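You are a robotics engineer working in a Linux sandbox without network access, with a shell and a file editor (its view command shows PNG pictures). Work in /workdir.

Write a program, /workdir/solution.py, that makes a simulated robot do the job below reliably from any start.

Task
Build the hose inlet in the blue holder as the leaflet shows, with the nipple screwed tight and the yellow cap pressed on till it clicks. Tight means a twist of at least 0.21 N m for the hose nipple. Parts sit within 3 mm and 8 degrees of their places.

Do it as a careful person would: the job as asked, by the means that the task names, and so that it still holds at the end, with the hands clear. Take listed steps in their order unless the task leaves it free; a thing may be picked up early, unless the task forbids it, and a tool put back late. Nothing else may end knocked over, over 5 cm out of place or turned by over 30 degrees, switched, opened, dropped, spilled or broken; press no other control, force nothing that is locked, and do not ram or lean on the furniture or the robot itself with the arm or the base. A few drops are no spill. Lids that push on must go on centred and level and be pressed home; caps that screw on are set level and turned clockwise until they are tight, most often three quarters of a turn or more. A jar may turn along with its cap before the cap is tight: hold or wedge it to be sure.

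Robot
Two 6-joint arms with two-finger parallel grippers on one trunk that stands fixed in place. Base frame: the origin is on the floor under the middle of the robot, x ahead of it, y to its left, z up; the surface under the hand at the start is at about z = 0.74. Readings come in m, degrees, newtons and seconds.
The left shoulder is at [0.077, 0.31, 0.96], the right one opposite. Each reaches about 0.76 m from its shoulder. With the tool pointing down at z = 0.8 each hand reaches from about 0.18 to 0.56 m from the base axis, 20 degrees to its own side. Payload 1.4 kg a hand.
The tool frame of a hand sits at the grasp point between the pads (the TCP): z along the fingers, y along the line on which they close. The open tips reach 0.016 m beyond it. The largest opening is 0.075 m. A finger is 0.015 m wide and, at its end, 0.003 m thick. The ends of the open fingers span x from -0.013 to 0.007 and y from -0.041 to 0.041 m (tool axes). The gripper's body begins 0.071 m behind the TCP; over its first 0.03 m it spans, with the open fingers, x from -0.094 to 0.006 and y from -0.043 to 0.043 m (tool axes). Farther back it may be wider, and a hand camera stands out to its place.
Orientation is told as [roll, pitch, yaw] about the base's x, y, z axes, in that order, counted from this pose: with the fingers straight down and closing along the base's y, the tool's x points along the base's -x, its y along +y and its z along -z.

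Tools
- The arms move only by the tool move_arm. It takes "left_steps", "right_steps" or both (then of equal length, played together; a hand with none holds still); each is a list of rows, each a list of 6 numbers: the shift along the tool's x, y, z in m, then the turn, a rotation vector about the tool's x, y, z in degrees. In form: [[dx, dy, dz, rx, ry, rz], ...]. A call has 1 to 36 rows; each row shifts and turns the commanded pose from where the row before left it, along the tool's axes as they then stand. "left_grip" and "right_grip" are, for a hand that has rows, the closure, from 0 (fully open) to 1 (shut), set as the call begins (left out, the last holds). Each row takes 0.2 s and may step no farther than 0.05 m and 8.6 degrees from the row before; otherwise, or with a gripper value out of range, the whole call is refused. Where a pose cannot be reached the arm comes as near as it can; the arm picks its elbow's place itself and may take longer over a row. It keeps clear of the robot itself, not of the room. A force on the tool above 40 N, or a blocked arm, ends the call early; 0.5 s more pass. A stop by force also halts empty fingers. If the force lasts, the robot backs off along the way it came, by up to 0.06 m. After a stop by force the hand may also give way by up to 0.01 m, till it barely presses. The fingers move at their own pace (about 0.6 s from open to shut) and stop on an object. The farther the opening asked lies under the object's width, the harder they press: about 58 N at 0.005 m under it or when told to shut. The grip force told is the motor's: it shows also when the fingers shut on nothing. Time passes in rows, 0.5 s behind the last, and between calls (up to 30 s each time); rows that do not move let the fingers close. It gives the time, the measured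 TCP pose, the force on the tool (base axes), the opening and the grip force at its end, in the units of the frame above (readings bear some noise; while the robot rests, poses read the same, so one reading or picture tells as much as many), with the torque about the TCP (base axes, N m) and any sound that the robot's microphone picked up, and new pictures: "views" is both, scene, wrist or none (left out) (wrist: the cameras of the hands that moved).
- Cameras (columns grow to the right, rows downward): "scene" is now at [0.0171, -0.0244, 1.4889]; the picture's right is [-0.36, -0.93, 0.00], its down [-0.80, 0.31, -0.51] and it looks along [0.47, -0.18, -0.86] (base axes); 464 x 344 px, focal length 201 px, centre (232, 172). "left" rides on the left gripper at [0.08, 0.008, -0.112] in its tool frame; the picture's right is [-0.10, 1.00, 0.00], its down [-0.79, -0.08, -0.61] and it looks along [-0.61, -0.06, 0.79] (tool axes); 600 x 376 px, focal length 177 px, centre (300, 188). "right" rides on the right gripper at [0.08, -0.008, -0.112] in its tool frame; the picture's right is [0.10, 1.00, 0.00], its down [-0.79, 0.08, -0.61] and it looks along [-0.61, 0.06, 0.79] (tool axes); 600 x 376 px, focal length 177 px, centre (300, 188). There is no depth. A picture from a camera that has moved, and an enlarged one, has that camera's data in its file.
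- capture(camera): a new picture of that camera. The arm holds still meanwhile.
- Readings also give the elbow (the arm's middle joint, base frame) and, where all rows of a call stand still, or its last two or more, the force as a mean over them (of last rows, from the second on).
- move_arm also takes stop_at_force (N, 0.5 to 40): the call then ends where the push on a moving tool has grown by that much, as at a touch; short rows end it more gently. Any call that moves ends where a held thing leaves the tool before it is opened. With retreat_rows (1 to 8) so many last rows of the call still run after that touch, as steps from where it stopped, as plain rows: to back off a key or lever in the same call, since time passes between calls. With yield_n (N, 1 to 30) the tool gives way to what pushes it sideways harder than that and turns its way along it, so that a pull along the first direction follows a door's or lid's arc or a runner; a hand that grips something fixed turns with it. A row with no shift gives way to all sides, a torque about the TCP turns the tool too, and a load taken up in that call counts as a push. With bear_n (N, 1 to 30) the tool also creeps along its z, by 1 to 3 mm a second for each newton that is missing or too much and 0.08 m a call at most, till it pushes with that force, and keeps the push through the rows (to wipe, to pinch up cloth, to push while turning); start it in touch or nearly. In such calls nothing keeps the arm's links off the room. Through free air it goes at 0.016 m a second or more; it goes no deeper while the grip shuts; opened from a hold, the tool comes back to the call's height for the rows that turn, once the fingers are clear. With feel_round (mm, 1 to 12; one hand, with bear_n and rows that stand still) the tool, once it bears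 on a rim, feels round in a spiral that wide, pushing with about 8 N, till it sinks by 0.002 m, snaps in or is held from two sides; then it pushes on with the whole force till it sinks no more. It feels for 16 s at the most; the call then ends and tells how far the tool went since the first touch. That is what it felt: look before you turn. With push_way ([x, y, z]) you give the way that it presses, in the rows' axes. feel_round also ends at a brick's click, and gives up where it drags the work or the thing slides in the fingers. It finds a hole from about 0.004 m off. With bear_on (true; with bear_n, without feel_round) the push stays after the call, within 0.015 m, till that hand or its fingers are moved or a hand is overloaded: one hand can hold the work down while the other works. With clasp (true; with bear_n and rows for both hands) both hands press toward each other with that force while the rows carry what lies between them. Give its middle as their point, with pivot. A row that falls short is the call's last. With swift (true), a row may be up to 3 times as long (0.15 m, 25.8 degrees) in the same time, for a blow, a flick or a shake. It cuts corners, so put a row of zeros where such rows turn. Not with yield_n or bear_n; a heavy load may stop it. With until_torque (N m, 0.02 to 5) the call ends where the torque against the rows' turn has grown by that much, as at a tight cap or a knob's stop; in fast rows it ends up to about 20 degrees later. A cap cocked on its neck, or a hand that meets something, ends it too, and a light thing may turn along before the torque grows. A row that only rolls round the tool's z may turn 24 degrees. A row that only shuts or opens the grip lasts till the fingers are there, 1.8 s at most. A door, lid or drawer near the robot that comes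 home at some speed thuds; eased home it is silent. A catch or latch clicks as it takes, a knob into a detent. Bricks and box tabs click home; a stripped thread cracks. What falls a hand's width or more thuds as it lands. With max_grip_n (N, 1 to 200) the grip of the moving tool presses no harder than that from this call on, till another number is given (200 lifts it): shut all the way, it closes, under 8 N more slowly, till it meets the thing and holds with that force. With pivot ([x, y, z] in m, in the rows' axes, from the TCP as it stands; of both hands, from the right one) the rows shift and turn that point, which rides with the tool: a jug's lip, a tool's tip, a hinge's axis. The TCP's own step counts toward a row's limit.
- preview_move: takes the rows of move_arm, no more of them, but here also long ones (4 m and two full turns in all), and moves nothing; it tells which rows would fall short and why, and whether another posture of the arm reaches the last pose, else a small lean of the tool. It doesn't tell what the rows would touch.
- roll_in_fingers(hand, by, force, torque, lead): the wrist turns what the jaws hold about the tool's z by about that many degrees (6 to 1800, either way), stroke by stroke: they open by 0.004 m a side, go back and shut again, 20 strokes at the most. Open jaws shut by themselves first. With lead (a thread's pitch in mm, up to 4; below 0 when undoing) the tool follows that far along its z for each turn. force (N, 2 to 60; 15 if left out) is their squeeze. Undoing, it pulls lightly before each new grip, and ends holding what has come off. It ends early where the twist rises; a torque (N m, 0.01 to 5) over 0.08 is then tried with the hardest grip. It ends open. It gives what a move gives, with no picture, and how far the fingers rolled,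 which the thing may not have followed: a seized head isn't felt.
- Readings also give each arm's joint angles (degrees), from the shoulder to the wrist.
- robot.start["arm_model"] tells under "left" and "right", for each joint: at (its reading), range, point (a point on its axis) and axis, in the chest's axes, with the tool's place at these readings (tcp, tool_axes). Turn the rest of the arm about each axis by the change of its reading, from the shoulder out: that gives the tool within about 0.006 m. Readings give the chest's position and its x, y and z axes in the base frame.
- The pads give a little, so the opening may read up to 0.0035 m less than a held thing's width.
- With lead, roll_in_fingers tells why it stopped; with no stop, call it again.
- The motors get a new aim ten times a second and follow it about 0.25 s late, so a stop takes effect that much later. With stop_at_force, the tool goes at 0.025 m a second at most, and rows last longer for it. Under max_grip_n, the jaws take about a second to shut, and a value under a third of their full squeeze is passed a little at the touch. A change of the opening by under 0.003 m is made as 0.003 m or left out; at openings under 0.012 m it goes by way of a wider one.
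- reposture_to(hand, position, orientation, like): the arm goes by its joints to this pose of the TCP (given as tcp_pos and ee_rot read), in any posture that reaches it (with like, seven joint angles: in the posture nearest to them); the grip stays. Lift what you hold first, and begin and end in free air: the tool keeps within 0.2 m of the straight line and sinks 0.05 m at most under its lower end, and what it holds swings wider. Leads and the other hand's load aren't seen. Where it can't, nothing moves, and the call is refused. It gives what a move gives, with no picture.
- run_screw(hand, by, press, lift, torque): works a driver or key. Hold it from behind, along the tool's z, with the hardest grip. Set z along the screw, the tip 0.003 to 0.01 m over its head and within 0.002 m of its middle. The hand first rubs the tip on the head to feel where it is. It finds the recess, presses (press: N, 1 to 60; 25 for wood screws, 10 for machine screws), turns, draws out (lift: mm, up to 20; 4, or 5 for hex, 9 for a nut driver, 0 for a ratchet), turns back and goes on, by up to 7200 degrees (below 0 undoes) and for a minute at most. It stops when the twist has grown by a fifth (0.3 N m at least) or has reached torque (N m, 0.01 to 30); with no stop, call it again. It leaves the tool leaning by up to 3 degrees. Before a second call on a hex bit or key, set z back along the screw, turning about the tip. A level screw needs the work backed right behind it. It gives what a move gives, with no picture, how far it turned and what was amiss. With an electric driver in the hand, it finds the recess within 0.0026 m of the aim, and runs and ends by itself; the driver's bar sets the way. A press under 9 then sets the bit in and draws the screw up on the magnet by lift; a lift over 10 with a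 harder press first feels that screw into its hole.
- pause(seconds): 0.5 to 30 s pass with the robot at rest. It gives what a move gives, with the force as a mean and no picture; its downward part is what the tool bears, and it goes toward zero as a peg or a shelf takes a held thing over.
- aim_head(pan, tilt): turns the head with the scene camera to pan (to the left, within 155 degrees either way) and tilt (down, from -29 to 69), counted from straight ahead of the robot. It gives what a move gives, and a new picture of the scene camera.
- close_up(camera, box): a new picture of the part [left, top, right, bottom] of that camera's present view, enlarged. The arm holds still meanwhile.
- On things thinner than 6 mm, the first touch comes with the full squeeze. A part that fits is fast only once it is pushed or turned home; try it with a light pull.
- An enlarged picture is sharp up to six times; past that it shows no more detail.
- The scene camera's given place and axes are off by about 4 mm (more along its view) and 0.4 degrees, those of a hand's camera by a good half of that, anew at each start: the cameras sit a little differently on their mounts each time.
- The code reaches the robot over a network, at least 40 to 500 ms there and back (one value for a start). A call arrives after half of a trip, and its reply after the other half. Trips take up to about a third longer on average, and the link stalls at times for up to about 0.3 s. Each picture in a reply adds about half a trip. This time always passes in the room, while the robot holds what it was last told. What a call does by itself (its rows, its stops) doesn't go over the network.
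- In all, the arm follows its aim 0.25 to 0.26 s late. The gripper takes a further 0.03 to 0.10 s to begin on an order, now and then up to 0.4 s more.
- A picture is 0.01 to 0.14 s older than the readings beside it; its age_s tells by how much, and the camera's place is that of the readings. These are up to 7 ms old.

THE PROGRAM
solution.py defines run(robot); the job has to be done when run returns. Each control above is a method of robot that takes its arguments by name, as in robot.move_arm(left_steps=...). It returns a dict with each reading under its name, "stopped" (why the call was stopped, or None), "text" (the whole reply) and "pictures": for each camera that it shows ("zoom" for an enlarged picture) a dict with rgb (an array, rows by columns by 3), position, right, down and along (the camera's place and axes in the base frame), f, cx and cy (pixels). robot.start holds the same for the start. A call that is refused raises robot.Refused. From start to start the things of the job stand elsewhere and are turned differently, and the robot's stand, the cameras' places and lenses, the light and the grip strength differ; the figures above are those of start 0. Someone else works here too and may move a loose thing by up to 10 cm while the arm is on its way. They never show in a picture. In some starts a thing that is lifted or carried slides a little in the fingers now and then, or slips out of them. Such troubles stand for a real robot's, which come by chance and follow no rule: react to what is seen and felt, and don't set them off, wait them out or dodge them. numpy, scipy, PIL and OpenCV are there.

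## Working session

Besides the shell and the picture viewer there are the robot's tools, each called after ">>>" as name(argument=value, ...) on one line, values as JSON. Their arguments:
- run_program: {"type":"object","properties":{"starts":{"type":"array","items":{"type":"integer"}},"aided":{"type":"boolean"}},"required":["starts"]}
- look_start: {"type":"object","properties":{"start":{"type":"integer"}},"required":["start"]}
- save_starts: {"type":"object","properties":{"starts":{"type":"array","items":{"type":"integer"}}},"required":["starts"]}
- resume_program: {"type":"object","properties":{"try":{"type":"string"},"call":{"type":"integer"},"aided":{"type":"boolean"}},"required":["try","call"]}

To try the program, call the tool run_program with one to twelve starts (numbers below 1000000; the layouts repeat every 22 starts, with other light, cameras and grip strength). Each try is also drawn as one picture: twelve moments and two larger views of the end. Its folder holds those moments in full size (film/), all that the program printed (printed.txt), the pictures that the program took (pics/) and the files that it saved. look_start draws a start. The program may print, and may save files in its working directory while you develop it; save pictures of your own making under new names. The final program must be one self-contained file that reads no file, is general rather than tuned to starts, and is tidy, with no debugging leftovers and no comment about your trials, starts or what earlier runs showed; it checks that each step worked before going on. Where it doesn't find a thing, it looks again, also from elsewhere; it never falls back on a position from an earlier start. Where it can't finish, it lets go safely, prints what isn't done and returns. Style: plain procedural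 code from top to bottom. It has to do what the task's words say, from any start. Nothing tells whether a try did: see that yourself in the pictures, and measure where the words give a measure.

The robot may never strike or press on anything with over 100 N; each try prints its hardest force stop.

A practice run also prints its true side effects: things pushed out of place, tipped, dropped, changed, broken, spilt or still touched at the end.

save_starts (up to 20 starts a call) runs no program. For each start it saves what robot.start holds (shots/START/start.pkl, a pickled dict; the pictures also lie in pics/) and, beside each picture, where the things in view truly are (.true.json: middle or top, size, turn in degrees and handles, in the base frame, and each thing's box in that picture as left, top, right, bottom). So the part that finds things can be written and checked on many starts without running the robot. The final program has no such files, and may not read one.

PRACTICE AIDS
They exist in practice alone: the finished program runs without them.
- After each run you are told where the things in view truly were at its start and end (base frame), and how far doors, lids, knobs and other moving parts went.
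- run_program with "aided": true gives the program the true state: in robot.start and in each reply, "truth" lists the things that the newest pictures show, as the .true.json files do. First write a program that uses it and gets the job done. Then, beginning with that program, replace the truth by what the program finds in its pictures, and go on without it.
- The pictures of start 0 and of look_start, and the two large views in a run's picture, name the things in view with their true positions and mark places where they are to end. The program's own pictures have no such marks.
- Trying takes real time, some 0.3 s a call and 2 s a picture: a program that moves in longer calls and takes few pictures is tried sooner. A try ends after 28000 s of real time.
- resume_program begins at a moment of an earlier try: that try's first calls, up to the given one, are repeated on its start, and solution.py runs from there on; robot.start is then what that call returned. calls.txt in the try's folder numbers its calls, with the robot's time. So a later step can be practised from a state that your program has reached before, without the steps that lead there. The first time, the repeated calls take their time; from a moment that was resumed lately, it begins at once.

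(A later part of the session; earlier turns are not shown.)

>>> run_program(starts=[3,5,6,7,8,9,10,11,12,13,14,15])

```text
start 3: the program ran to its end; ended at 982 s after 739 calls; force stops 0; side effects: none; picture: runs/038_start3/film.png
truly, at the start (base frame, m): inlet elbow middle [0.666, -0.138, 0.761], turned -6.0 degrees; mesh strainer middle [0.461, -0.112, 0.747], turned -88.0 degrees; fibre gasket middle [0.435, 0.068, 0.761], turned -124.0 degrees; hose nipple middle [0.498, 0.104, 0.756], turned -151.0 degrees; dust cap middle [0.497, -0.227, 0.75], turned -169.0 degrees; inlet parts board middle [0.434, 0.068, 0.751], turned -124.0 degrees
truly, at the end (base frame, m): inlet elbow middle [0.55, -0.113, 0.781], turned -92.0 degrees; mesh strainer middle [0.55, -0.1, 0.783], turned 162.0 degrees; fibre gasket middle [0.55, -0.099, 0.792], turned -146.0 degrees; hose nipple middle [0.55, -0.1, 0.819], turned 60.0 degrees; dust cap middle [0.55, -0.1, 0.838], turned -124.0 degrees
.7 -0.9  0.7 -0.  -0.1 -0.1]
  [190] c691 held cap right q=0.96 [ 0.3  0.6 -0.1 -0.5  0.2 -0.7]
  [191] c692 inlet right q=0.81 [ 0.4  0.1  0.   0.  -0.  -3.3]
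  c692 line_up 0.0030: off [-0.7  1.5 -0.2  0.2  0.4 -0. ] lead [ 0.9  0.5  1.3 -0.1 -0.1  0.2] F [-1.4, -0.2, -1.5] M [-0.01, -0.01, 0.01] gap 0.0185 grip 7.6
  [192] c696 holder right q=0.97 [ 0.6 -0.7  0.3 -0.1 -0.  -0.1]
  [193] c697 held cap right q=0.95 [-0.  -0.6  0.1  0.2 -0.1 -0.2]
  [194] c698 inlet right q=0.85 [ 0.4 -0.2 -0.  -0.  -0.  -3.3]
  c698 line_up 0.0030: off [-0.4  0.4 -0.4 -0.3  0.3  0.3] lead [ 0.5 -0.5  0.8 -0.4 -0.1 -0.1] F [0.3, 0.1, -0.7] M [0.0, 0.0, -0.02] gap 0.0185 grip 8.0
  c700 depth 0.001: off [-0.4 -0.2 -0.1 -0.4  0.3  0.3] lead [ 0.6  0.   0.2 -0.1 -0.2 -0.3] F [1.0, -0.5, -0.2] M [0.0, 0.06, -0.04] gap 0.0185 grip 7.7
  c702 depth 0.005: off [ 0.1 -0.1 -5.1 -0.2  0.  -0. ] lead [ 0.8  0.5  1.9  0.1 -0.3 -0.2] F [1.2, 0.7, -0.3] M [-0.02, 0.06, -0.01] gap 0.0185 grip 7.6
  c705 depth 0.009: off [-0.  -0.4 -8.5 -0.2 -0.1 -0. ] lead [ 0.8  0.3  0.2  0.2 -0.2 -0.1] F [1.4, 0.5, -0.2] M [0.0, 0.02, -0.02] gap 0.0185 grip 7.8
  c708 depth 0.013: off [ -0.2   0.5 -11.3   0.   -0.1  -0.1] lead [ 1.2 -0.1 -1.8  0.2 -0.2 -0.1] F [0.5, 0.4, 1.2] M [-0.01, 0.04, 0.0] gap 0.0185 grip 7.3
  c710 depth 0.017: off [  0.   -0.9 -16.6  -0.   -0.   -0.2] lead [ 1.2  0.8 -2.1  0.2 -0.2  0.1] F [-4.2, -1.3, -0.5] M [-0.03, 0.05, 0.0] gap 0.0185 grip 7.9
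  [195] c717 holder right q=0.97 [0.4 0.  0.6 0.1 0.  0. ]
  [196] c718 inlet right q=0.79 [ 0.1 -0.8 -0.   0.  -0.  -3.1]
  [197] c719 fitted cap right q=1.00 [-0.1 -0.3 69.2  0.3  0.3  0.3]
c719 NOTE cap seated leans False
c719 NOTE inlet_grip right tilt 25.0 sweep 0
  [198] c722 holder right q=0.97 [ 0.5 -1.4 -0.2 -0.1  0.  -0.2]
  [199] c723 inlet right q=0.83 [ 0.3 -0.5  0.  -0.  -0.1 -3. ]
  [200] c725 holder right q=0.97 [-0.1  0.3 -0.1  0.1  0.1 -0. ]
    pr 0 F [0.0, -0.4, -0.6] astray [-0.6 -0.6  1.6 -0.2  0.4 -0. ]
    pr 3 F [3.1, 1.1, 3.1] astray [ 0.2 -0.1  1.2  0.  -0.3 -0. ]
    pr 6 F [0.9, 1.5, 5.8] astray [ 1.1 -0.7  1.9  0.2 -0.5  0. ]
  c731 move_arm !!  ['heard: snap']
    pr 10 F [-2.6, -0.5, 9.5] astray [ 1.3  0.2  1.7  0.1 -0.5  0.1]
  [201] c736 holder right q=0.97 [-0.2  0.9 -0.4  0.1  0.1  0.1]
  [202] c737 inlet right q=0.82 [-0.  -0.2  0.  -0.  -0.  -2.3]
  [203] c738 fitted cap right q=1.00 [ 0.3 -0.5 68.7  0.6  0.4  0.7]
c738 NOTE cap seated leans False
Done: cap pressed on
STATE 0 call 738
cpu 114.1

start 5: the program ran to its end; ended at 778 s after 530 calls; force stops 0; side effects: none; picture: runs/038_start5/film.png
truly, at the start (base frame, m): inlet elbow middle [0.59, -0.183, 0.761], turned -70.0 degrees; mesh strainer middle [0.487, 0.106, 0.747], turned -26.0 degrees; fibre gasket middle [0.45, 0.22, 0.761], turned -128.0 degrees; hose nipple middle [0.596, -0.06, 0.753], turned -25.0 degrees; dust cap middle [0.47, -0.248, 0.75], turned -108.0 degrees; inlet parts board middle [0.45, 0.22, 0.751], turned -128.0 degrees
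truly, at the end (base frame, m): inlet elbow middle [0.5, -0.013, 0.781], turned -92.0 degrees; mesh strainer middle [0.501, 0.0, 0.783], turned -31.0 degrees; fibre gasket middle [0.5, 0.0, 0.792], turned 165.0 degrees; hose nipple middle [0.5, 0.0, 0.819], turned -8.0 degrees; dust cap middle [0.5, 0.0, 0.838], turned -139.0 degrees
0.2 -0.   0.   0.1]
  [142] c483 held cap right q=1.00 [ 0.  -0.  -0.   0.   0.1  0. ]
  [143] c484 inlet right q=0.96 [-0.  -0.3 -0.  -0.   0.  -2.3]
  c484 line_up 0.0090: off [ 0.5 -0.5 -0.4 -0.1 -0.  -0. ] lead [ 0.8  0.3 -1.8 -0.2  0.2 -0.2] F [3.4, 3.3, 0.8] M [-0.01, 0.03, -0.04] gap 0.0187 grip 11.5
  [144] c487 holder right q=0.98 [-0.3 -0.1  0.   0.   0.1 -0. ]
  [145] c488 held cap right q=0.98 [ 0.   0.  -0.  -0.   0.1  0.1]
  [146] c489 inlet right q=0.95 [ 0.  -0.2 -0.  -0.   0.  -2.4]
  c489 line_up 0.0030: off [-0.1 -0.4  0.2  0.1  0.1  0. ] lead [ 0.4  0.7 -2.5 -0.2  0.2 -0.2] F [3.1, 1.5, 0.8] M [-0.02, 0.04, 0.01] gap 0.0187 grip 11.2
  c491 depth 0.001: off [ 0.1  0.5 -0.4  0.   0.1  0.1] lead [-0.  -0.  -2.5 -0.2  0.3 -0.3] F [0.1, 0.3, 0.5] M [0.02, 0.03, 0.0] gap 0.0187 grip 12.1
  c494 depth 0.005: off [ 0.1  0.2 -4.1  0.   0.1  0. ] lead [-0.2  0.1 -3.3 -0.2  0.3 -0.3] F [0.4, -0.2, 0.3] M [-0.05, 0.01, -0.01] gap 0.0187 grip 11.1
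  c496 depth 0.009: off [ 0.  -0.2 -8.3  0.   0.1  0. ] lead [ 0.   0.4 -3.3 -0.2  0.2 -0.3] F [0.4, -0.8, 0.7] M [-0.05, -0.01, -0.02] gap 0.0187 grip 11.4
  c497 depth 0.013: off [  0.    0.5 -12.2  -0.   -0.1  -0.3] lead [ 0.  -0.1 -2.5 -0.2  0.3 -0. ] F [3.0, 2.5, 1.1] M [0.01, 0.05, 0.01] gap 0.0187 grip 11.2
  c498 depth 0.017: off [ -0.2  -0.8 -16.7  -0.    0.1   0. ] lead [ 0.2  0.9 -1.3 -0.1  0.1 -0.1] F [1.0, 0.6, 0.6] M [-0.03, 0.0, -0.01] gap 0.0187 grip 11.6
  [147] c505 holder right q=0.97 [ 0.6  0.   0.5  0.1 -0.  -0. ]
  [148] c506 inlet right q=0.85 [ 0.1 -0.1 -0.  -0.   0.  -2.4]
  [149] c507 fitted cap right q=1.00 [ 0.4 -0.5 69.1  0.5  0.5  0.7]
c507 NOTE cap seated leans False
c507 NOTE inlet_grip right tilt 25.0 sweep 0
  [150] c510 holder right q=0.96 [ 1.1 -1.6 -0.  -0.1  0.1 -0.2]
  [151] c511 inlet right q=0.90 [ 0.4 -0.5 -0.   0.   0.1 -1.3]
  [152] c513 holder right q=0.97 [ 0.2 -0.1  0.2  0.2  0.1 -0. ]
    pr 0 F [5.0, 3.9, 0.7] astray [ 0.6 -1.   0.8 -0.  -0.1 -0. ]
    pr 3 F [1.8, 1.7, 3.3] astray [ 1.3 -0.7  0.7 -0.  -0.2 -0.1]
    pr 6 F [-2.2, -1.9, 5.7] astray [ 1.3 -0.   1.1  0.2 -0.4 -0. ]
  c520 move_arm !!  ['heard: snap']
    pr 10 F [-0.8, -0.2, 10.0] astray [ 1.5  1.1  1.8  0.3 -0.7  0.1]
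  [153] c526 holder right q=0.96 [-1.   2.4  0.5  0.2  0.1  0.3]
  [154] c527 inlet right q=0.78 [ 0.1 -0.4 -0.   0.  -0.  -1.4]
  [155] c528 fitted cap right q=1.00 [ 0.3 -0.4 68.   0.6  0.4  0.6]
c528 NOTE cap seated leans False
Done: cap pressed on
STATE 0 call 528
cpu 58.7

start 6: the program ran to its end; ended at 955 s after 692 calls; force stops 0; side effects: none; picture: runs/038_start6/film.png
truly, at the start (base frame, m): inlet elbow middle [0.637, -0.389, 0.761], turned 169.0 degrees; mesh strainer middle [0.503, -0.161, 0.747], turned -162.0 degrees; fibre gasket middle [0.488, 0.174, 0.761], turned -100.0 degrees; hose nipple middle [0.377, 0.125, 0.753], turned 109.0 degrees; dust cap middle [0.344, -0.131, 0.75], turned 37.0 degrees; inlet parts board middle [0.488, 0.174, 0.751], turned -100.0 degrees; leaflet middle [0.695, -0.082, 0.873], turned -91.0 degrees
truly, at the end (base frame, m): inlet elbow middle [0.449, -0.063, 0.781], turned -93.0 degrees; mesh strainer middle [0.45, -0.05, 0.783], turned -119.0 degrees; fibre gasket middle [0.45, -0.049, 0.792], turned -123.0 degrees; hose nipple middle [0.45, -0.05, 0.819], turned 100.0 degrees; dust cap middle [0.45, -0.05, 0.838], turned -173.0 degrees
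.2  0.3 -0. ]
  [187] c637 inlet right q=0.89 [ 0.5  0.2  0.   0.  -0.  -2.3]
  c637 line_up 0.0090: off [-0.4  0.6  0.7 -0.2 -0.7  0.2] lead [-0.8  1.  -0.4  0.2  0.3  0.1] F [-3.7, -2.7, -0.6] M [0.01, -0.01, 0.03] gap 0.0189 grip 8.9
  [188] c646 holder right q=0.98 [ 0.5 -0.9  0.3  0.   0.1 -0.1]
  [189] c647 held cap right q=1.00 [-0.1  0.   0.   0.  -0.3 -0.2]
  [190] c648 inlet right q=0.87 [ 0.4  0.1 -0.  -0.   0.  -2.1]
  c648 line_up 0.0030: off [ 0.5  0.2  0.1 -0.1 -0.   0.3] lead [-0.5  0.1 -0.6  0.1  0.  -0.1] F [1.0, -0.3, 0.5] M [0.01, 0.0, -0.02] gap 0.0189 grip 8.8
  c651 depth 0.001: off [-0.2  0.2  0.4 -0.1  0.1  0.2] lead [ 0.3 -0.1 -1.9  0.1 -0.2 -0.2] F [-1.1, -0.7, -0.4] M [0.0, 0.02, 0.02] gap 0.0189 grip 9.8
  c654 depth 0.005: off [-0.4 -0.1 -5.4  0.   0.  -0.2] lead [ 0.9 -0.2 -0.5 -0.  -0.2  0. ] F [-4.3, -3.2, -1.2] M [0.01, -0.01, -0.03] gap 0.0189 grip 9.6
  c657 depth 0.009: off [ 0.3  0.1 -7.8  0.2 -0.2 -0.2] lead [ 0.2 -0.7 -1.8 -0.4  0.1  0.2] F [1.9, 2.1, 1.6] M [0.01, 0.02, 0.02] gap 0.0189 grip 8.5
  c660 depth 0.013: off [ -0.    0.1 -12.   -0.   -0.3  -0.2] lead [ 0.8 -0.8 -3.4 -0.3  0.2  0.3] F [-1.0, -0.3, 0.9] M [-0.01, 0.02, -0.02] gap 0.0189 grip 9.2
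  c661 depth 0.017: off [  0.6  -0.5 -16.1  -0.2   0.2   0.2] lead [ 0.1 -0.3 -2.8 -0.1 -0.1 -0. ] F [-5.2, -2.1, -0.5] M [-0.01, -0.02, -0.03] gap 0.0189 grip 8.7
  [191] c668 holder right q=0.95 [-0.5  0.6  0.7  0.   0.   0.1]
  [192] c669 inlet right q=0.98 [ 0.3 -0.3  0.   0.  -0.  -2.3]
  [193] c670 fitted cap right q=1.00 [ 0.5 -0.  69.3  0.3  0.4  1.5]
c670 NOTE cap seated leans False
c670 NOTE inlet_grip right tilt 10.0 sweep 0
  [194] c673 holder right q=0.99 [ 0.2 -1.3 -0.3  0.   0.2 -0.1]
  [195] c674 inlet right q=0.92 [ 0.6  0.4 -0.  -0.   0.1 -3. ]
  [196] c677 holder right q=0.95 [ 0.2 -0.  -0.   0.1  0.2  0. ]
    pr 0 F [-0.2, 0.7, 0.2] astray [ 0.6  0.   3.3  0.2 -0.  -0.1]
    pr 3 F [1.4, 0.2, 2.3] astray [ 0.1  0.1  0.2  0.   0.  -0.1]
    pr 6 F [-0.4, -1.3, 6.1] astray [ 0.   0.1  0.5  0.1 -0.1  0.1]
    pr 10 F [2.4, 1.4, 8.6] astray [ 1.2 -0.5 -0.2  0.2 -0.4 -0. ]
  c683 move_arm !!  ['heard: snap']
    pr 14 F [-0.3, -0.1, 12.7] astray [ 1.2  0.3  0.4  0.3 -0.4  0. ]
  [197] c689 holder right q=0.95 [-0.3  0.4  0.8 -0.  -0.   0.1]
  [198] c690 inlet right q=0.98 [ 0.4 -0.4  0.   0.  -0.  -2.5]
  [199] c691 fitted cap right q=1.00 [ 0.3 -0.3 68.1  0.4  0.5  0.6]
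c691 NOTE cap seated leans False
Done: cap pressed on
STATE 0 call 691
cpu 80.2

start 7: the program ran to its end; ended at 795 s after 575 calls; force stops 0; side effects: none; picture: runs/038_start7/film.png
truly, at the start (base frame, m): inlet elbow middle [0.418, -0.336, 0.761], turned -27.0 degrees; mesh strainer middle [0.334, 0.023, 0.747], turned -176.0 degrees; hose nipple middle [0.613, 0.143, 0.753], turned -175.0 degrees; dust cap middle [0.497, -0.269, 0.75], turned 65.0 degrees; leaflet middle [0.695, -0.146, 0.873], turned -94.0 degrees; inlet parts board middle [0.527, 0.132, 0.751], turned -88.0 degrees
truly, at the end (base frame, m): inlet elbow middle [0.499, -0.062, 0.781], turned -93.0 degrees; mesh strainer middle [0.5, -0.05, 0.783], turned 123.0 degrees; hose nipple middle [0.5, -0.05, 0.819], turned 130.0 degrees; dust cap middle [0.5, -0.05, 0.839], turned 97.0 degrees
  0.2 -0.1 -0.1 -0.   0.1]
  [155] c524 held cap right q=0.99 [-0.1 -0.1  0.2 -0.2 -0.2 -0.7]
  [156] c525 inlet right q=0.97 [ 0.3 -0.1  0.  -0.  -0.  -2.2]
  [157] c527 holder right q=0.97 [ 0.7 -1.2  0.2 -0.  -0.  -0.1]
  [158] c528 held cap right q=0.98 [-0.  -0.   0.  -0.1 -0.  -0.4]
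  [159] c529 inlet right q=0.95 [ 0.4  0.   0.  -0.  -0.  -2.4]
  c529 line_up 0.0090: off [-0.4  0.5  0.4  0.   0.3  0.2] lead [ 0.4  0.3 -1.8 -0.  -0.   0.1] F [0.0, 0.9, -0.4] M [-0.01, 0.03, -0.03] gap 0.0186 grip 8.4
  [160] c532 holder right q=0.97 [ 0.1 -0.  -0.2  0.   0.1 -0. ]
  [161] c533 held cap right q=0.97 [-0.   0.   0.   0.1 -0.1 -0. ]
  [162] c534 inlet right q=0.96 [ 0.4 -0.1  0.  -0.  -0.  -2.5]
  c534 line_up 0.0030: off [-0.4  0.6  0.4 -0.1  0.2  0.2] lead [ 0.9 -0.6 -0.7 -0.1 -0.3 -0.1] F [-0.8, -0.2, 0.1] M [-0.03, -0.02, -0.01] gap 0.0186 grip 8.3
  c537 depth 0.001: off [ 0.4  0.4 -0.5 -0.1 -0.1  0.2] lead [ 0.5 -0.6  2.   0.1 -0.2 -0.2] F [-0.5, -0.4, -0.7] M [0.0, 0.04, 0.0] gap 0.0186 grip 8.3
  c540 depth 0.005: off [-0.5  0.1 -3.8 -0.1 -0.   0.2] lead [ 1.6 -0.5  1.   0.2 -0.3 -0.3] F [0.2, 0.6, -0.8] M [-0.01, 0.01, 0.0] gap 0.0186 grip 8.8
  c543 depth 0.009: off [-0.1  0.2 -8.5 -0.1 -0.   0. ] lead [ 1.6 -0.3 -2.7  0.3 -0.3 -0.2] F [0.5, 0.5, 0.2] M [0.0, 0.01, 0.05] gap 0.0186 grip 8.6
  c546 depth 0.013: off [ -0.   -0.5 -15.    0.    0.    0. ] lead [ 1.6  0.4  2.7  0.3 -0.4 -0.3] F [-5.0, -2.5, -1.0] M [0.04, -0.04, 0.03] gap 0.0186 grip 8.7
  c549 depth 0.017: off [  0.2  -0.2 -14.3   0.1  -0.1   0. ] lead [ 1.3  0.8 -1.2  0.4 -0.2 -0.3] F [1.3, 1.2, -0.5] M [-0.02, 0.02, -0.04] gap 0.0186 grip 8.5
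  [163] c556 holder right q=0.96 [-0.1  0.   0.2  0.   0.2 -0.1]
  [164] c557 inlet right q=0.96 [ 0.4 -0.2  0.  -0.  -0.  -2.4]
  [165] c558 fitted cap right q=1.00 [ 0.4 -0.7 69.1  0.8  0.6 -2.8]
c558 NOTE cap seated leans False
c558 NOTE inlet_grip right tilt 15.0 sweep 0
  [166] c561 holder right q=0.96 [-0.3  0.5  0.  -0.1 -0.1  0.1]
  [167] c562 inlet right q=0.94 [ 0.5 -0.7 -0.   0.1  0.  -1.1]
  [168] c565 holder right q=0.97 [ 0.5 -0.2  0.  -0.  -0.1 -0. ]
  c567 move_arm !!  ['heard: snap']
    pr 0 F [-3.1, -1.0, 0.4] astray [ 0.5  0.   0.2 -0.  -0.1  0.1]
  [169] c572 holder right q=0.98 [ 0.2 -2.  -0.5 -0.2  0.  -0.1]
  [170] c573 inlet right q=0.96 [ 0.1 -0.5  0.  -0.  -0.1 -2.2]
  [171] c574 fitted cap right q=0.99 [ 0.2 -0.6 68.8  0.6  0.5 -2.8]
c574 NOTE cap seated leans False
Done: cap pressed on
STATE 0 call 574
cpu 62.7

start 8: the program ran to its end; ended at 486 s after 275 calls; force stops 0; side effects: none; picture: runs/038_start8/film.png
truly, at the start (base frame, m): inlet elbow middle [0.594, -0.101, 0.761], turned -180.0 degrees; mesh strainer middle [0.394, -0.131, 0.747], turned 85.0 degrees; fibre gasket middle [0.488, 0.128, 0.761], turned -122.0 degrees; hose nipple middle [0.64, -0.013, 0.753], turned -121.0 degrees; dust cap middle [0.529, -0.203, 0.75], turned 31.0 degrees; inlet parts board middle [0.488, 0.128, 0.751], turned -122.0 degrees
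truly, at the end (base frame, m): inlet elbow middle [0.5, -0.063, 0.781], turned -90.0 degrees; mesh strainer middle [0.28, -0.071, 0.747], turned 76.0 degrees; fibre gasket middle [0.488, 0.128, 0.761], turned -122.0 degrees; hose nipple middle [0.64, -0.013, 0.753], turned -121.0 degrees; dust cap middle [0.529, -0.203, 0.75], turned 31.0 degrees
cene q=0.87 
  [97] c199 cap scene q=0.99 
  [98] c200 strainer scene q=0.96 
  [99] c202 sought strainer right q=0.88 
  [100] c203 sought strainer right q=0.91 
Trying again: there is no way to take the strainer
  [101] c206 board scene q=0.81 
  [102] c207 gasket scene q=0.83 
  [103] c207 nipple scene q=0.86 
  [104] c209 cap scene q=0.99 
  [105] c210 strainer scene q=0.96 
  [106] c212 sought strainer right q=0.87 
  [107] c213 sought strainer right q=0.89 
Trying again: there is no way to take the strainer
  [108] c216 board scene q=0.81 
  [109] c217 gasket scene q=0.84 
  [110] c218 nipple scene q=0.85 
  [111] c219 cap scene q=0.99 
  [112] c220 strainer scene q=0.96 
  [113] c222 sought strainer right q=0.86 
  [114] c223 sought strainer right q=0.91 
Trying again: there is no way to take the strainer
  [115] c226 board scene q=0.81 
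  [116] c227 gasket scene q=0.83 
  [117] c227 nipple scene q=0.77 
  [118] c229 cap scene q=0.99 
  [119] c230 strainer scene q=0.96 
  [120] c232 sought strainer right q=0.87 
  [121] c233 sought strainer right q=0.91 
Trying again: there is no way to take the strainer
  [122] c236 board scene q=0.81 
  [123] c237 gasket scene q=0.84 
  [124] c238 nipple scene q=0.86 
  [125] c239 cap scene q=0.99 
  [126] c240 strainer scene q=0.96 
  [127] c242 sought strainer right q=0.88 
  [128] c243 sought strainer right q=0.91 
Trying again: there is no way to take the strainer
  [129] c246 board scene q=0.81 
  [130] c247 gasket scene q=0.83 
  [131] c247 nipple scene q=0.81 
  [132] c249 cap scene q=0.99 
  [133] c250 strainer scene q=0.96 
  [134] c252 sought strainer right q=0.97 
  [135] c253 sought strainer right q=0.91 
Trying again: there is no way to take the strainer
  [136] c256 board scene q=0.81 
  [137] c257 gasket scene q=0.84 
  [138] c258 nipple scene q=0.87 
  [139] c259 cap scene q=0.99 
  [140] c260 strainer scene q=0.96 
  [141] c262 sought strainer right q=0.97 
  [142] c263 sought strainer right q=0.88 
Trying again: there is no way to take the strainer
  [143] c266 board scene q=0.81 
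  [144] c267 gasket scene q=0.84 
  [145] c267 nipple scene q=0.86 
  [146] c269 cap scene q=0.99 
  [147] c270 strainer scene q=0.96 
  [148] c272 sought strainer right q=0.89 
  [149] c273 sought strainer right q=0.91 
Trying again: there is no way to take the strainer
Given up: the strainer could not be put in
Not done: strainer into the elbow, gasket onto the strainer, nipple screwed tight, cap pressed on
cpu 116.3

start 9: the program ran to its end; ended at 716 s after 585 calls; force stops 0; side effects: none; picture: runs/038_start9/film.png
truly, at the start (base frame, m): inlet elbow middle [0.552, -0.409, 0.761], turned 50.0 degrees; mesh strainer middle [0.538, 0.152, 0.747], turned -3.0 degrees; fibre gasket middle [0.389, 0.064, 0.761], turned -91.0 degrees; hose nipple middle [0.442, 0.108, 0.753], turned -128.0 degrees; dust cap middle [0.481, -0.151, 0.75], turned 121.0 degrees; inlet parts board middle [0.389, 0.064, 0.751], turned -91.0 degrees
truly, at the end (base frame, m): inlet elbow middle [0.499, -0.063, 0.781], turned -93.0 degrees; mesh strainer middle [0.5, -0.05, 0.783], turned -36.0 degrees; fibre gasket middle [0.5, -0.049, 0.792], turned -87.0 degrees; hose nipple middle [0.5, -0.05, 0.819], turned 128.0 degrees; dust cap middle [0.5, -0.05, 0.839], turned 121.0 degrees
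.1  0.6 -0.  -0.1  0.5 -0.3]
  [155] c539 inlet right q=0.96 [ 0.1 -0.3  0.  -0.  -0.  -2.2]
  [156] c541 holder right q=0.96 [-0.2  0.2 -0.  -0.1  0.   0. ]
  [157] c542 held cap right q=1.00 [-0.  -0.   0.  -0.  -0.1 -0.3]
  [158] c543 inlet right q=0.94 [ 0.  -0.3 -0.   0.  -0.  -2.2]
  c543 line_up 0.0090: off [-0.6 -1.2 -2.1 -0.2  0.3 -0.1] lead [-0.4  1.1 -1.9 -0.3  0.1  0.1] F [1.1, 0.1, 0.4] M [0.03, 0.01, 0.02] gap 0.0188 grip 9.9
  [159] c546 holder right q=0.95 [-0.1  0.4  0.1  0.   0.   0. ]
  [160] c547 held cap right q=1.00 [ 0.2 -0.1  0.1  0.  -0.1 -0.3]
  [161] c548 inlet right q=0.94 [ 0.1 -0.6 -0.  -0.   0.  -2.1]
  c548 line_up 0.0030: off [-0.1 -0.3  0.1 -0.2  0.1 -0. ] lead [-0.4  0.7 -2.3 -0.2 -0.1  0.1] F [4.8, 1.7, 0.6] M [-0.05, 0.04, 0.01] gap 0.0188 grip 10.8
  c549 depth 0.001: off [ 0.1 -0.4 -0.2 -0.1  0.  -0.1] lead [-0.5  1.  -1.5 -0.2 -0.1  0.2] F [0.7, 0.6, 0.4] M [-0.04, 0.03, -0.01] gap 0.0188 grip 10.0
  c551 depth 0.005: off [ 0.3  0.4 -4.1 -0.1 -0.  -0. ] lead [-1.5  0.7 -2.8 -0.2  0.   0.2] F [0.7, -0.9, -0.3] M [-0.01, 0.05, -0.02] gap 0.0188 grip 10.2
  c553 depth 0.009: off [-0.6  0.1 -9.  -0.1  0.1 -0. ] lead [-0.3  1.1 -1.4  0.  -0.2  0.2] F [-1.6, -1.3, -0.1] M [0.01, -0.03, 0.0] gap 0.0188 grip 10.2
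  c556 depth 0.013: off [ -0.    0.2 -11.4  -0.   -0.1  -0. ] lead [-0.3  0.4 -3.4 -0.1 -0.1  0.2] F [-0.5, -0.1, 0.2] M [0.0, 0.03, 0.01] gap 0.0188 grip 10.5
  c557 depth 0.017: off [ -0.1   0.  -16.4  -0.   -0.1  -0.1] lead [-0.2  0.4 -2.4 -0.1 -0.   0.3] F [3.1, 1.5, 1.3] M [0.0, 0.05, 0.01] gap 0.0188 grip 10.5
  [162] c564 holder right q=0.96 [-0.3 -0.4  0.   0.1 -0.  -0. ]
  [163] c565 inlet right q=0.93 [ 0.3 -0.6 -0.   0.  -0.  -2.1]
  [164] c566 fitted cap right q=1.00 [ 0.1 -0.3 69.3  0.4  0.3 -1.3]
c566 NOTE cap seated leans False
c566 NOTE inlet_grip right tilt 20.0 sweep 0
  [165] c569 holder right q=0.95 [ 0.9 -1.6  0.1 -0.   0.  -0.2]
  [166] c570 inlet right q=0.94 [ 0.3 -0.3  0.  -0.  -0.  -2.4]
  [167] c572 holder right q=0.95 [ 0.2  0.   0.3  0.1  0.  -0. ]
    pr 0 F [-0.5, 0.1, 0.4] astray [ 0.2  0.1  1.3 -0.2  0.   0.2]
  c576 move_arm !!  ['heard: snap']
    pr 3 F [0.3, 0.4, 3.5] astray [ 1.2 -0.4  0.2  0.  -0.3  0.2]
  [168] c582 holder right q=0.94 [-1.2  1.8  0.4 -0.  -0.   0.2]
  [169] c583 inlet right q=0.93 [ 0.2 -0.6 -0.   0.  -0.  -2.3]
  [170] c584 fitted cap right q=1.00 [ 0.1 -0.3 69.3  0.5  0.3 -2.3]
c584 NOTE cap seated leans False
Done: cap pressed on
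STATE 0 call 584
cpu 57.9

start 10: the program ran to its end; ended at 645 s after 505 calls; force stops 0; side effects: none; picture: runs/038_start10/film.png
truly, at the start (base frame, m): inlet elbow middle [0.514, -0.085, 0.761], turned -87.0 degrees; mesh strainer middle [0.328, 0.061, 0.747], turned -40.0 degrees; fibre gasket middle [0.375, -0.057, 0.761], turned -117.0 degrees; hose nipple middle [0.582, -0.024, 0.753], turned -10.0 degrees; dust cap middle [0.492, -0.385, 0.75], turned -72.0 degrees; inlet parts board middle [0.375, -0.057, 0.751], turned -117.0 degrees
truly, at the end (base frame, m): inlet elbow middle [0.449, -0.163, 0.781], turned -93.0 degrees; mesh strainer middle [0.45, -0.151, 0.783], turned 74.0 degrees; hose nipple middle [0.45, -0.15, 0.819], turned 54.0 degrees; dust cap middle [0.45, -0.15, 0.838], turned -43.0 degrees
3 -0.2 -0.3 -0.1  0.1 -0. ]
  [141] c457 held cap right q=1.00 [-0.   0.  -0.  -0.   0.3 -0. ]
  [142] c458 inlet right q=0.84 [ 0.4 -0.5  0.  -0.  -0.  -0.8]
  c458 line_up 0.0090: off [ 0.1 -0.3  1.4  0.1  0.1 -0.2] lead [ 0.5  0.9 -1.  -0.1  0.2  0. ] F [-3.5, -1.6, -0.1] M [0.03, -0.02, 0.05] gap 0.0188 grip 9.2
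  [143] c461 holder right q=0.91 [-0.2  0.6 -0.  -0.1  0.   0.1]
  [144] c462 held cap right q=1.00 [ 0.1  0.1  0.  -0.   0.  -0.2]
  [145] c463 inlet right q=0.81 [-0.  -0.5  0.   0.  -0.  -0.7]
  c463 line_up 0.0030: off [-0.3 -0.7 -0.9 -0.1  0.4  0.1] lead [ 0.2  0.5 -1.1 -0.1 -0.1 -0. ] F [-1.1, -0.3, 1.3] M [0.01, -0.04, 0.03] gap 0.0188 grip 10.1
  c464 depth 0.001: off [ 0.  -0.2 -1.5 -0.   0.1  0.1] lead [ 0.1  0.4  0.6 -0.1  0.  -0.1] F [1.0, -0.2, 0.4] M [0.0, 0.01, 0.02] gap 0.0188 grip 9.5
  c467 depth 0.005: off [-0.4 -0.  -4.6  0.1 -0.   0.1] lead [ 0.3  0.2 -0.6 -0.3  0.1 -0.1] F [0.4, 0.2, 0.3] M [-0.02, 0.0, 0.0] gap 0.0188 grip 9.0
  c469 depth 0.009: off [ 0.5 -0.  -8.8 -0.1  0.3  0.1] lead [-0.5  0.2 -1.3 -0.2  0.  -0.2] F [3.9, 0.7, 1.0] M [-0.02, 0.04, 0.01] gap 0.0188 grip 9.3
  c471 depth 0.013: off [ -0.1   0.2 -11.9  -0.2   0.3   0.1] lead [-0.5 -0.1 -2.  -0.1 -0.2 -0.3] F [0.9, -0.6, 1.2] M [0.01, 0.03, 0.03] gap 0.0188 grip 9.6
  c473 depth 0.017: off [  0.1  -0.  -16.    0.   -0.2  -0.3] lead [-0.7  0.4 -1.4 -0.   0.2  0.1] F [-1.2, 0.1, 0.9] M [0.04, -0.02, -0.02] gap 0.0188 grip 9.9
  [146] c480 holder right q=0.99 [-0.4 -0.8 -0.3 -0.2  0.2 -0.1]
  [147] c481 inlet right q=0.85 [ 0.2 -0.4  0.  -0.  -0.  -1.2]
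  [148] c482 fitted cap right q=1.00 [-0.3 -0.2 69.5  0.2  0.2 -1.1]
c482 NOTE cap seated leans False
c482 NOTE inlet_grip right tilt 10.0 sweep 0
  [149] c485 holder right q=0.97 [-1.6 -0.9  0.3  0.3  0.4 -0. ]
  [150] c486 inlet right q=0.98 [-1.  -0.1 -0.  -0.  -0.1 -2.1]
  [151] c490 holder right q=0.97 [-0.4  1.   0.1  0.4  0.3  0.1]
    pr 0 F [1.5, 0.0, 0.1] astray [-0.6 -0.3 -0.2 -0.2  0.1 -0.1]
    pr 3 F [-1.5, -0.4, 2.0] astray [-0.3 -0.6 -0.2 -0.2  0.4  0.1]
    pr 6 F [0.3, 0.8, 5.3] astray [ 0.  -0.1  0.3  0.   0.3 -0.2]
  c496 move_arm !!  ['heard: snap']
    pr 10 F [1.2, 0.5, 9.4] astray [ 0.8 -0.1  0.1 -0.2  0.  -0.1]
  [152] c502 holder right q=0.98 [-2.1 -0.8 -1.4 -0.4  0.6 -0. ]
  [153] c503 inlet right q=0.92 [-0.  -0.1 -0.   0.   0.  -2.3]
  [154] c504 fitted cap right q=1.00 [ 0.3 -0.6 68.4  0.4  0.3 -1.6]
c504 NOTE cap seated leans False
Done: cap pressed on
STATE 0 call 504
cpu 47.3

start 11: the program ran to its end; ended at 826 s after 644 calls; force stops 0; side effects: none; picture: runs/038_start11/film.png
truly, at the start (base frame, m): inlet elbow middle [0.655, -0.065, 0.761], turned 28.0 degrees; mesh strainer middle [0.396, -0.119, 0.747], turned -55.0 degrees; fibre gasket middle [0.397, 0.0, 0.761], turned -122.0 degrees; hose nipple middle [0.451, 0.184, 0.753], turned -21.0 degrees; dust cap middle [0.444, -0.211, 0.75], turned -29.0 degrees; inlet parts board middle [0.397, 0.0, 0.751], turned -122.0 degrees
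truly, at the end (base frame, m): inlet elbow middle [0.5, -0.113, 0.781], turned -92.0 degrees; mesh strainer middle [0.5, -0.1, 0.783], turned 0.0 degrees; fibre gasket middle [0.5, -0.1, 0.792], turned -85.0 degrees; hose nipple middle [0.5, -0.1, 0.819], turned -156.0 degrees; dust cap middle [0.5, -0.1, 0.838], turned -75.0 degrees
  0.1]
  [160] c592 held cap right q=1.00 [-0.3 -0.2 -0.1  0.2  0.2  0.6]
  [161] c593 inlet right q=0.97 [ 0.3 -0.5 -0.   0.  -0.  -1.5]
  c593 line_up 0.0030: off [ 1.  -0.1  1.9 -0.5 -0.3 -0.3] lead [ 0.2 -0.7  0.7 -0.  -0.2  0. ] F [-1.5, -0.1, 0.0] M [0.0, -0.02, -0.02] gap 0.0183 grip 14.3
  [162] c597 holder right q=0.95 [ 0.1 -0.3 -0.2 -0.1  0.  -0. ]
  [163] c598 held cap right q=1.00 [ 0.  -0.  -0.   0.2  0.1  0.4]
  [164] c599 inlet right q=0.96 [ 0.4 -0.3 -0.   0.  -0.  -1.6]
  c599 line_up 0.0030: off [ 0.2 -0.5  1.  -0.6 -0.1 -0.3] lead [ 0.5  0.4  0.7  0.2 -0.2  0.1] F [-2.9, -1.2, -1.5] M [-0.02, 0.0, 0.04] gap 0.0183 grip 14.1
  c601 depth 0.001: off [-0.2  0.3 -0.2 -0.3 -0.   0.1] lead [ 0.5 -0.4  0.   0.2 -0.1 -0.1] F [3.2, 2.3, 0.1] M [0.01, 0.03, 0.0] gap 0.0183 grip 13.9
  c603 depth 0.005: off [-0.1 -0.8 -5.  -0.2  0.   0. ] lead [-0.2  0.4 -0.8  0.3  0.1 -0.1] F [-3.3, -1.0, 0.3] M [-0.03, -0.02, -0.04] gap 0.0183 grip 13.9
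  c604 depth 0.009: off [-0.9  0.2 -9.3  0.1  0.2  0.1] lead [ 0.6 -0.2  0.9  0.2 -0.1 -0.1] F [-1.9, -1.8, 0.2] M [-0.02, 0.02, -0.01] gap 0.0183 grip 13.9
  c607 depth 0.013: off [ -0.2   0.  -11.2   0.1  -0.1   0.1] lead [ 0.7 -0.6 -2.8  0.   0.1 -0.2] F [-0.6, 0.3, 0.1] M [-0.03, 0.01, -0.02] gap 0.0183 grip 14.4
  c609 depth 0.017: off [  0.   -0.4 -16.1   0.1  -0.2   0.1] lead [ 0.8 -0.3 -3.2 -0.1  0.1 -0.3] F [-0.3, 0.6, -0.4] M [-0.02, -0.01, -0.01] gap 0.0183 grip 14.3
  [165] c617 holder right q=0.93 [-0.6  0.9  0.5 -0.   0.2  0.2]
  [166] c618 inlet right q=0.97 [ 0.2 -0.3 -0.   0.  -0.  -2.1]
  [167] c619 fitted cap right q=1.00 [ 0.  -0.2 69.5  0.4  0.4 -2. ]
c619 NOTE cap seated leans False
c619 NOTE inlet_grip right tilt 15.0 sweep 0
  [168] c622 holder right q=0.92 [ 1.1 -1.9  0.1  0.  -0.  -0.2]
  [169] c623 inlet right q=0.97 [ 0.4 -0.5  0.   0.  -0.  -1.9]
  [170] c627 holder right q=0.94 [ 0.1  0.2 -0.3  0.  -0.   0. ]
    pr 0 F [-0.8, -0.6, 0.1] astray [ 0.8  0.6  2.2  0.  -0.2 -0. ]
    pr 3 F [-4.0, -2.4, 1.1] astray [ 0.5 -0.2 -0.7  0.  -0.  -0.1]
    pr 6 F [1.2, 0.8, 6.1] astray [ 0.7  0.6  0.3 -0.  -0.4 -0.1]
  c636 move_arm !!  ['heard: snap']
    pr 10 F [-0.4, 0.3, 10.3] astray [ 0.7 -0.1  0.1 -0.1 -0.4 -0. ]
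  [171] c641 holder right q=0.94 [-0.9  1.1  0.3  0.   0.2  0.2]
  [172] c642 inlet right q=0.92 [ 0.3 -0.4 -0.   0.  -0.  -2.2]
  [173] c643 fitted cap right q=1.00 [ 0.2 -0.3 68.3  0.5  0.4 -2. ]
c643 NOTE cap seated leans False
Done: cap pressed on
STATE 0 call 643
cpu 83.7

start 12: the program ran to its end; ended at 615 s after 488 calls; force stops 0; side effects: none; picture: runs/038_start12/film.png
truly, at the start (base frame, m): inlet elbow middle [0.312, -0.205, 0.761], turned -32.0 degrees; mesh strainer middle [0.563, -0.055, 0.747], turned 0.0 degrees; fibre gasket middle [0.348, 0.035, 0.761], turned -68.0 degrees; hose nipple middle [0.38, -0.161, 0.753], turned 14.0 degrees; dust cap middle [0.392, -0.391, 0.75], turned -19.0 degrees; inlet parts board middle [0.348, 0.035, 0.751], turned -68.0 degrees
truly, at the end (base frame, m): inlet elbow middle [0.449, -0.162, 0.781], turned -92.0 degrees; mesh strainer middle [0.449, -0.15, 0.783], turned 62.0 degrees; fibre gasket middle [0.45, -0.149, 0.792], turned 34.0 degrees; hose nipple middle [0.45, -0.15, 0.819], turned -68.0 degrees; dust cap middle [0.45, -0.15, 0.838], turned 86.0 degrees
9  0.  -0.2 -0.  -0.1]
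  [137] c440 held cap right q=1.00 [-0.  -0.  -0.  -0.   0.1 -0.1]
  [138] c441 inlet right q=0.97 [ 0.5  0.1 -0.  -0.   0.  -2.6]
  c441 line_up 0.0090: off [-0.2  1.5  2.5 -0.1 -0.   0.3] lead [-0.5 -0.6 -3.8 -0.1  0.4 -0.2] F [-0.5, -0.1, 1.3] M [-0.03, 0.02, 0.01] gap 0.0187 grip 8.5
  [139] c444 holder right q=0.97 [-0.2  0.3  0.1 -0.1  0.   0. ]
  [140] c445 held cap right q=1.00 [ 0.1  0.  -0.  -0.  -0.  -0.2]
  [141] c446 inlet right q=0.98 [ 0.3 -0.  -0.   0.  -0.  -2.7]
  c446 line_up 0.0030: off [ 0.   0.  -0.6 -0.1  0.1  0. ] lead [-0.2 -0.3 -1.8  0.2  0.3 -0.1] F [0.1, 0.4, 0.9] M [-0.05, -0.02, 0.02] gap 0.0187 grip 7.8
  c449 depth 0.001: off [ 0.2 -0.2 -0.8 -0.1  0.2 -0. ] lead [-0.9  0.2 -2.8  0.3  0.3 -0.1] F [-1.2, 0.0, 0.4] M [0.0, 0.0, 0.02] gap 0.0187 grip 7.4
  c450 depth 0.005: off [-0.5 -0.1 -5.8  0.1  0.1  0.1] lead [-0.3  0.2 -0.5  0.2  0.2 -0.2] F [-0.1, 0.9, -0.9] M [0.01, 0.0, 0.03] gap 0.0187 grip 7.9
  c453 depth 0.009: off [-0.3 -0.3 -7.3  0.2  0.1  0.1] lead [ 0.2  1.  -2.8  0.2  0.1 -0.2] F [-0.2, -0.5, -0.4] M [-0.02, 0.01, 0.0] gap 0.0187 grip 7.5
  c456 depth 0.013: off [ -0.5  -0.3 -14.5   0.    0.2   0.1] lead [ 0.6  1.5 -1.3  0.3 -0.  -0.3] F [-1.8, -1.2, -0.5] M [-0.01, 0.0, -0.02] gap 0.0187 grip 7.8
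  c458 depth 0.017: off [ -0.2   0.1 -15.8   0.    0.2   0.1] lead [ 0.8  1.3 -2.6  0.3 -0.2 -0.3] F [0.8, 0.3, 0.0] M [-0.01, 0.01, -0.04] gap 0.0187 grip 8.0
  [142] c465 holder right q=0.96 [-0.1  0.3  0.3  0.1  0.2  0. ]
  [143] c466 inlet right q=0.85 [ 0.4 -0.5 -0.   0.   0.  -1.9]
  [144] c467 fitted cap right q=1.00 [ 0.2 -0.5 69.3  0.5  0.3 -0.8]
c467 NOTE cap seated leans False
c467 NOTE inlet_grip right tilt 10.0 sweep 0
  [145] c470 holder right q=0.98 [-0.3  0.6 -0.3  0.2  0.2  0.1]
  [146] c471 inlet right q=0.91 [ 0.6  0.1 -0.  -0.   0.1 -2.6]
  [147] c474 holder right q=0.98 [-0.2 -0.4  0.1  0.1  0.2  0. ]
    pr 0 F [-0.2, 0.6, 0.2] astray [-0.8 -0.2  1.2 -0.   0.2  0. ]
    pr 3 F [-1.9, -2.0, 2.5] astray [-1.   0.4 -0.4 -0.   0.1  0. ]
    pr 6 F [0.8, 0.5, 5.1] astray [-0.4 -0.9  0.1 -0.1  0.1 -0.1]
  c480 move_arm !!  ['heard: snap']
    pr 10 F [-2.5, -1.2, 7.2] astray [-0.5  0.2 -0.7  0.1  0.1 -0.1]
  [148] c485 holder right q=0.96 [-0.2  0.4  0.5 -0.   0.1 -0. ]
  [149] c486 inlet right q=0.85 [ 0.4 -0.7 -0.   0.  -0.  -2.7]
  [150] c487 fitted cap right q=1.00 [ 0.2 -0.4 67.9  0.5  0.4 -1.4]
c487 NOTE cap seated leans False
Done: cap pressed on
STATE 0 call 487
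cpu 46.5

start 13: the program ran to its end; ended at 814 s after 520 calls; force stops 0; side effects: none; picture: runs/038_start13/film.png
truly, at the start (base frame, m): inlet elbow middle [0.368, -0.126, 0.761], turned -156.0 degrees; mesh strainer middle [0.362, -0.068, 0.747], turned -89.0 degrees; fibre gasket middle [0.494, 0.149, 0.761], turned -58.0 degrees; hose nipple middle [0.379, 0.046, 0.753], turned -153.0 degrees; dust cap middle [0.395, -0.212, 0.75], turned 171.0 degrees; inlet parts board middle [0.494, 0.149, 0.751], turned -58.0 degrees; leaflet middle [0.71, -0.134, 0.873], turned -100.0 degrees
truly, at the end (base frame, m): inlet elbow middle [0.449, -0.063, 0.781], turned -92.0 degrees; mesh strainer middle [0.45, -0.05, 0.783], turned 45.0 degrees; hose nipple middle [0.45, -0.05, 0.819], turned -81.0 degrees; dust cap middle [0.45, -0.05, 0.838], turned -41.0 degrees
2 [ 0.3 -0.3  0.3  0.1 -0.  -0.1]
  [151] c473 held cap right q=0.98 [ 0.  -0.  -0.   0.   0.1 -0.1]
  [152] c474 inlet right q=0.85 [ 0.4  0.3 -0.   0.  -0.  -2.5]
  c474 line_up 0.0030: off [ 0.   1.   0.8 -0.2 -0.4  0.1] lead [ 0.9 -0.9  0.7 -0.  -0.3  0.1] F [-3.8, -2.3, -1.6] M [-0.01, -0.04, -0.04] gap 0.0185 grip 8.5
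  c477 depth 0.001: off [ 0.2 -0.2  0.4 -0.1 -0.3 -0. ] lead [-0.1 -0.9 -2.5  0.1  0.3  0.2] F [0.3, 0.5, 0.8] M [0.01, -0.04, -0.02] gap 0.0185 grip 8.1
  c479 depth 0.005: off [ 0.1 -0.5 -4.4 -0.  -0.1 -0. ] lead [-0.4 -0.3 -2.6  0.1  0.4  0.2] F [3.0, 3.4, 0.6] M [0.0, 0.01, -0.01] gap 0.0185 grip 8.0
  c481 depth 0.009: off [-0.2  0.  -8.4 -0.1 -0.  -0. ] lead [-0.3 -0.5 -3.2  0.2  0.5  0.2] F [0.5, 0.7, -0.7] M [0.01, 0.0, -0.03] gap 0.0185 grip 8.0
  c483 depth 0.013: off [ -0.2  -0.8 -12.8  -0.2   0.    0. ] lead [ 0.  -0.2 -3.2  0.2  0.4  0.2] F [-2.7, -2.0, 0.3] M [-0.01, 0.02, -0.04] gap 0.0185 grip 8.4
  c485 depth 0.017: off [  0.3  -0.1 -16.3  -0.1  -0.    0.1] lead [-0.7 -0.3 -3.7  0.3  0.5  0.1] F [0.1, 0.3, -0.4] M [-0.03, 0.0, 0.01] gap 0.0185 grip 7.9
  [153] c492 holder right q=0.93 [-0.7  1.2  0.   0.1  0.1  0.1]
  [154] c493 inlet right q=0.98 [ 0.3 -0.3 -0.   0.  -0.  -2.1]
  [155] c494 fitted cap right q=1.00 [-0.  -0.5 69.3  0.4  0.4 -0.6]
c494 NOTE cap seated leans False
c494 NOTE inlet_grip right tilt 10.0 sweep 0
  [156] c497 holder right q=0.98 [ 0.9 -1.3  0.2  0.   0.1 -0.1]
  [157] c498 inlet right q=0.94 [ 0.4  0.2 -0.   0.   0.1 -2.5]
  [158] c501 holder right q=0.98 [0.3 0.  0.  0.1 0.1 0. ]
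    pr 0 F [1.5, -0.1, 1.3] astray [-0.6 -0.3  1.1  0.1 -0.1  0. ]
    pr 3 F [-2.6, -1.5, 2.4] astray [-1.3 -1.2 -0.6 -0.2  0.1  0. ]
    pr 6 F [-2.6, -1.2, 4.6] astray [-1.2 -1.  -0.3 -0.   0.2  0.2]
    pr 10 F [0.3, 0.6, 8.7] astray [-0.2 -2.1 -1.1 -0.3  0.1  0.1]
    pr 14 F [1.3, 0.3, 12.1] astray [ 0.1 -1.  -0.5 -0.5  0.1  0.2]
    pr 18 F [0.0, -0.2, 15.6] astray [ 0.7 -0.5  0.1 -0.7 -0.2  0.2]
    pr 22 F [0.6, -0.4, 19.2] astray [ 1.5  0.   0.9 -0.6 -0.4  0.2]
    pr 25 F [-1.4, -1.3, 21.7] astray [ 2.5 -1.1  1.1 -0.8 -0.5  0.2]
  c512 move_arm !!  ['heard: snap']
    pr 28 F [-1.3, -1.0, 24.6] astray [ 1.4 -1.5  0.4 -1.1 -0.5  0.2]
  [159] c517 holder right q=0.90 [-0.8  1.2  0.1  0.   0.1  0.1]
  [160] c518 inlet right q=0.98 [ 0.3 -0.3  0.   0.  -0.  -1.8]
  [161] c519 fitted cap right q=1.00 [ 0.3 -0.3 68.2  0.4  0.4 -0.6]
c519 NOTE cap seated leans False
Done: cap pressed on
STATE 0 call 519
cpu 60.3

start 14: the program ran to its end; ended at 862 s after 731 calls; force stops 0; side effects: none; picture: runs/038_start14/film.png
truly, at the start (base frame, m): inlet elbow middle [0.47, -0.274, 0.761], turned -81.0 degrees; mesh strainer middle [0.302, 0.078, 0.747], turned 68.0 degrees; fibre gasket middle [0.37, 0.231, 0.761], turned -102.0 degrees; hose nipple middle [0.34, 0.329, 0.752], turned -130.0 degrees; dust cap middle [0.334, -0.088, 0.75], turned 31.0 degrees; inlet parts board middle [0.37, 0.231, 0.751], turned -102.0 degrees
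truly, at the end (base frame, m): inlet elbow middle [0.449, 0.037, 0.781], turned -91.0 degrees; mesh strainer middle [0.451, 0.05, 0.783], turned 136.0 degrees; fibre gasket middle [0.45, 0.05, 0.792], turned -74.0 degrees; hose nipple middle [0.45, 0.05, 0.819], turned -106.0 degrees; dust cap middle [0.45, 0.05, 0.838], turned 55.0 degrees; inlet parts board middle [0.37, 0.231, 0.751], turned -103.0 degrees
=0.92 [-0.6 -0.8  0.3  0.1  0.  -0.2]
  [218] c677 held cap left q=1.00 [ 0.1 -0.  -0.   0.1  0.3  0.2]
  [219] c678 inlet left q=0.89 [ 0.1 -0.5 -0.  -0.  -0.  -1.9]
  c678 line_up 0.0030: off [ 1.2  1.6  0.2 -0.2 -0.3 -0. ] lead [-1.5 -0.3 -1.6  0.2  0.2  0.2] F [-1.3, 1.2, 0.9] M [-0.02, 0.01, 0.01] gap 0.0187 grip 9.6
  [220] c680 holder left q=0.93 [-0.2 -0.7  0.   0.1 -0.1 -0.1]
  [221] c681 held cap left q=1.00 [0.  0.  0.  0.  0.1 0.1]
  [222] c682 inlet left q=0.89 [ 0.1 -0.3 -0.  -0.  -0.  -1.9]
  c682 line_up 0.0030: off [ 0.8  0.9  0.1 -0.2 -0.2  0.1] lead [-1.7 -0.2 -1.6  0.4  0.4  0.2] F [1.5, -0.6, 0.3] M [-0.01, 0.0, -0.02] gap 0.0187 grip 10.2
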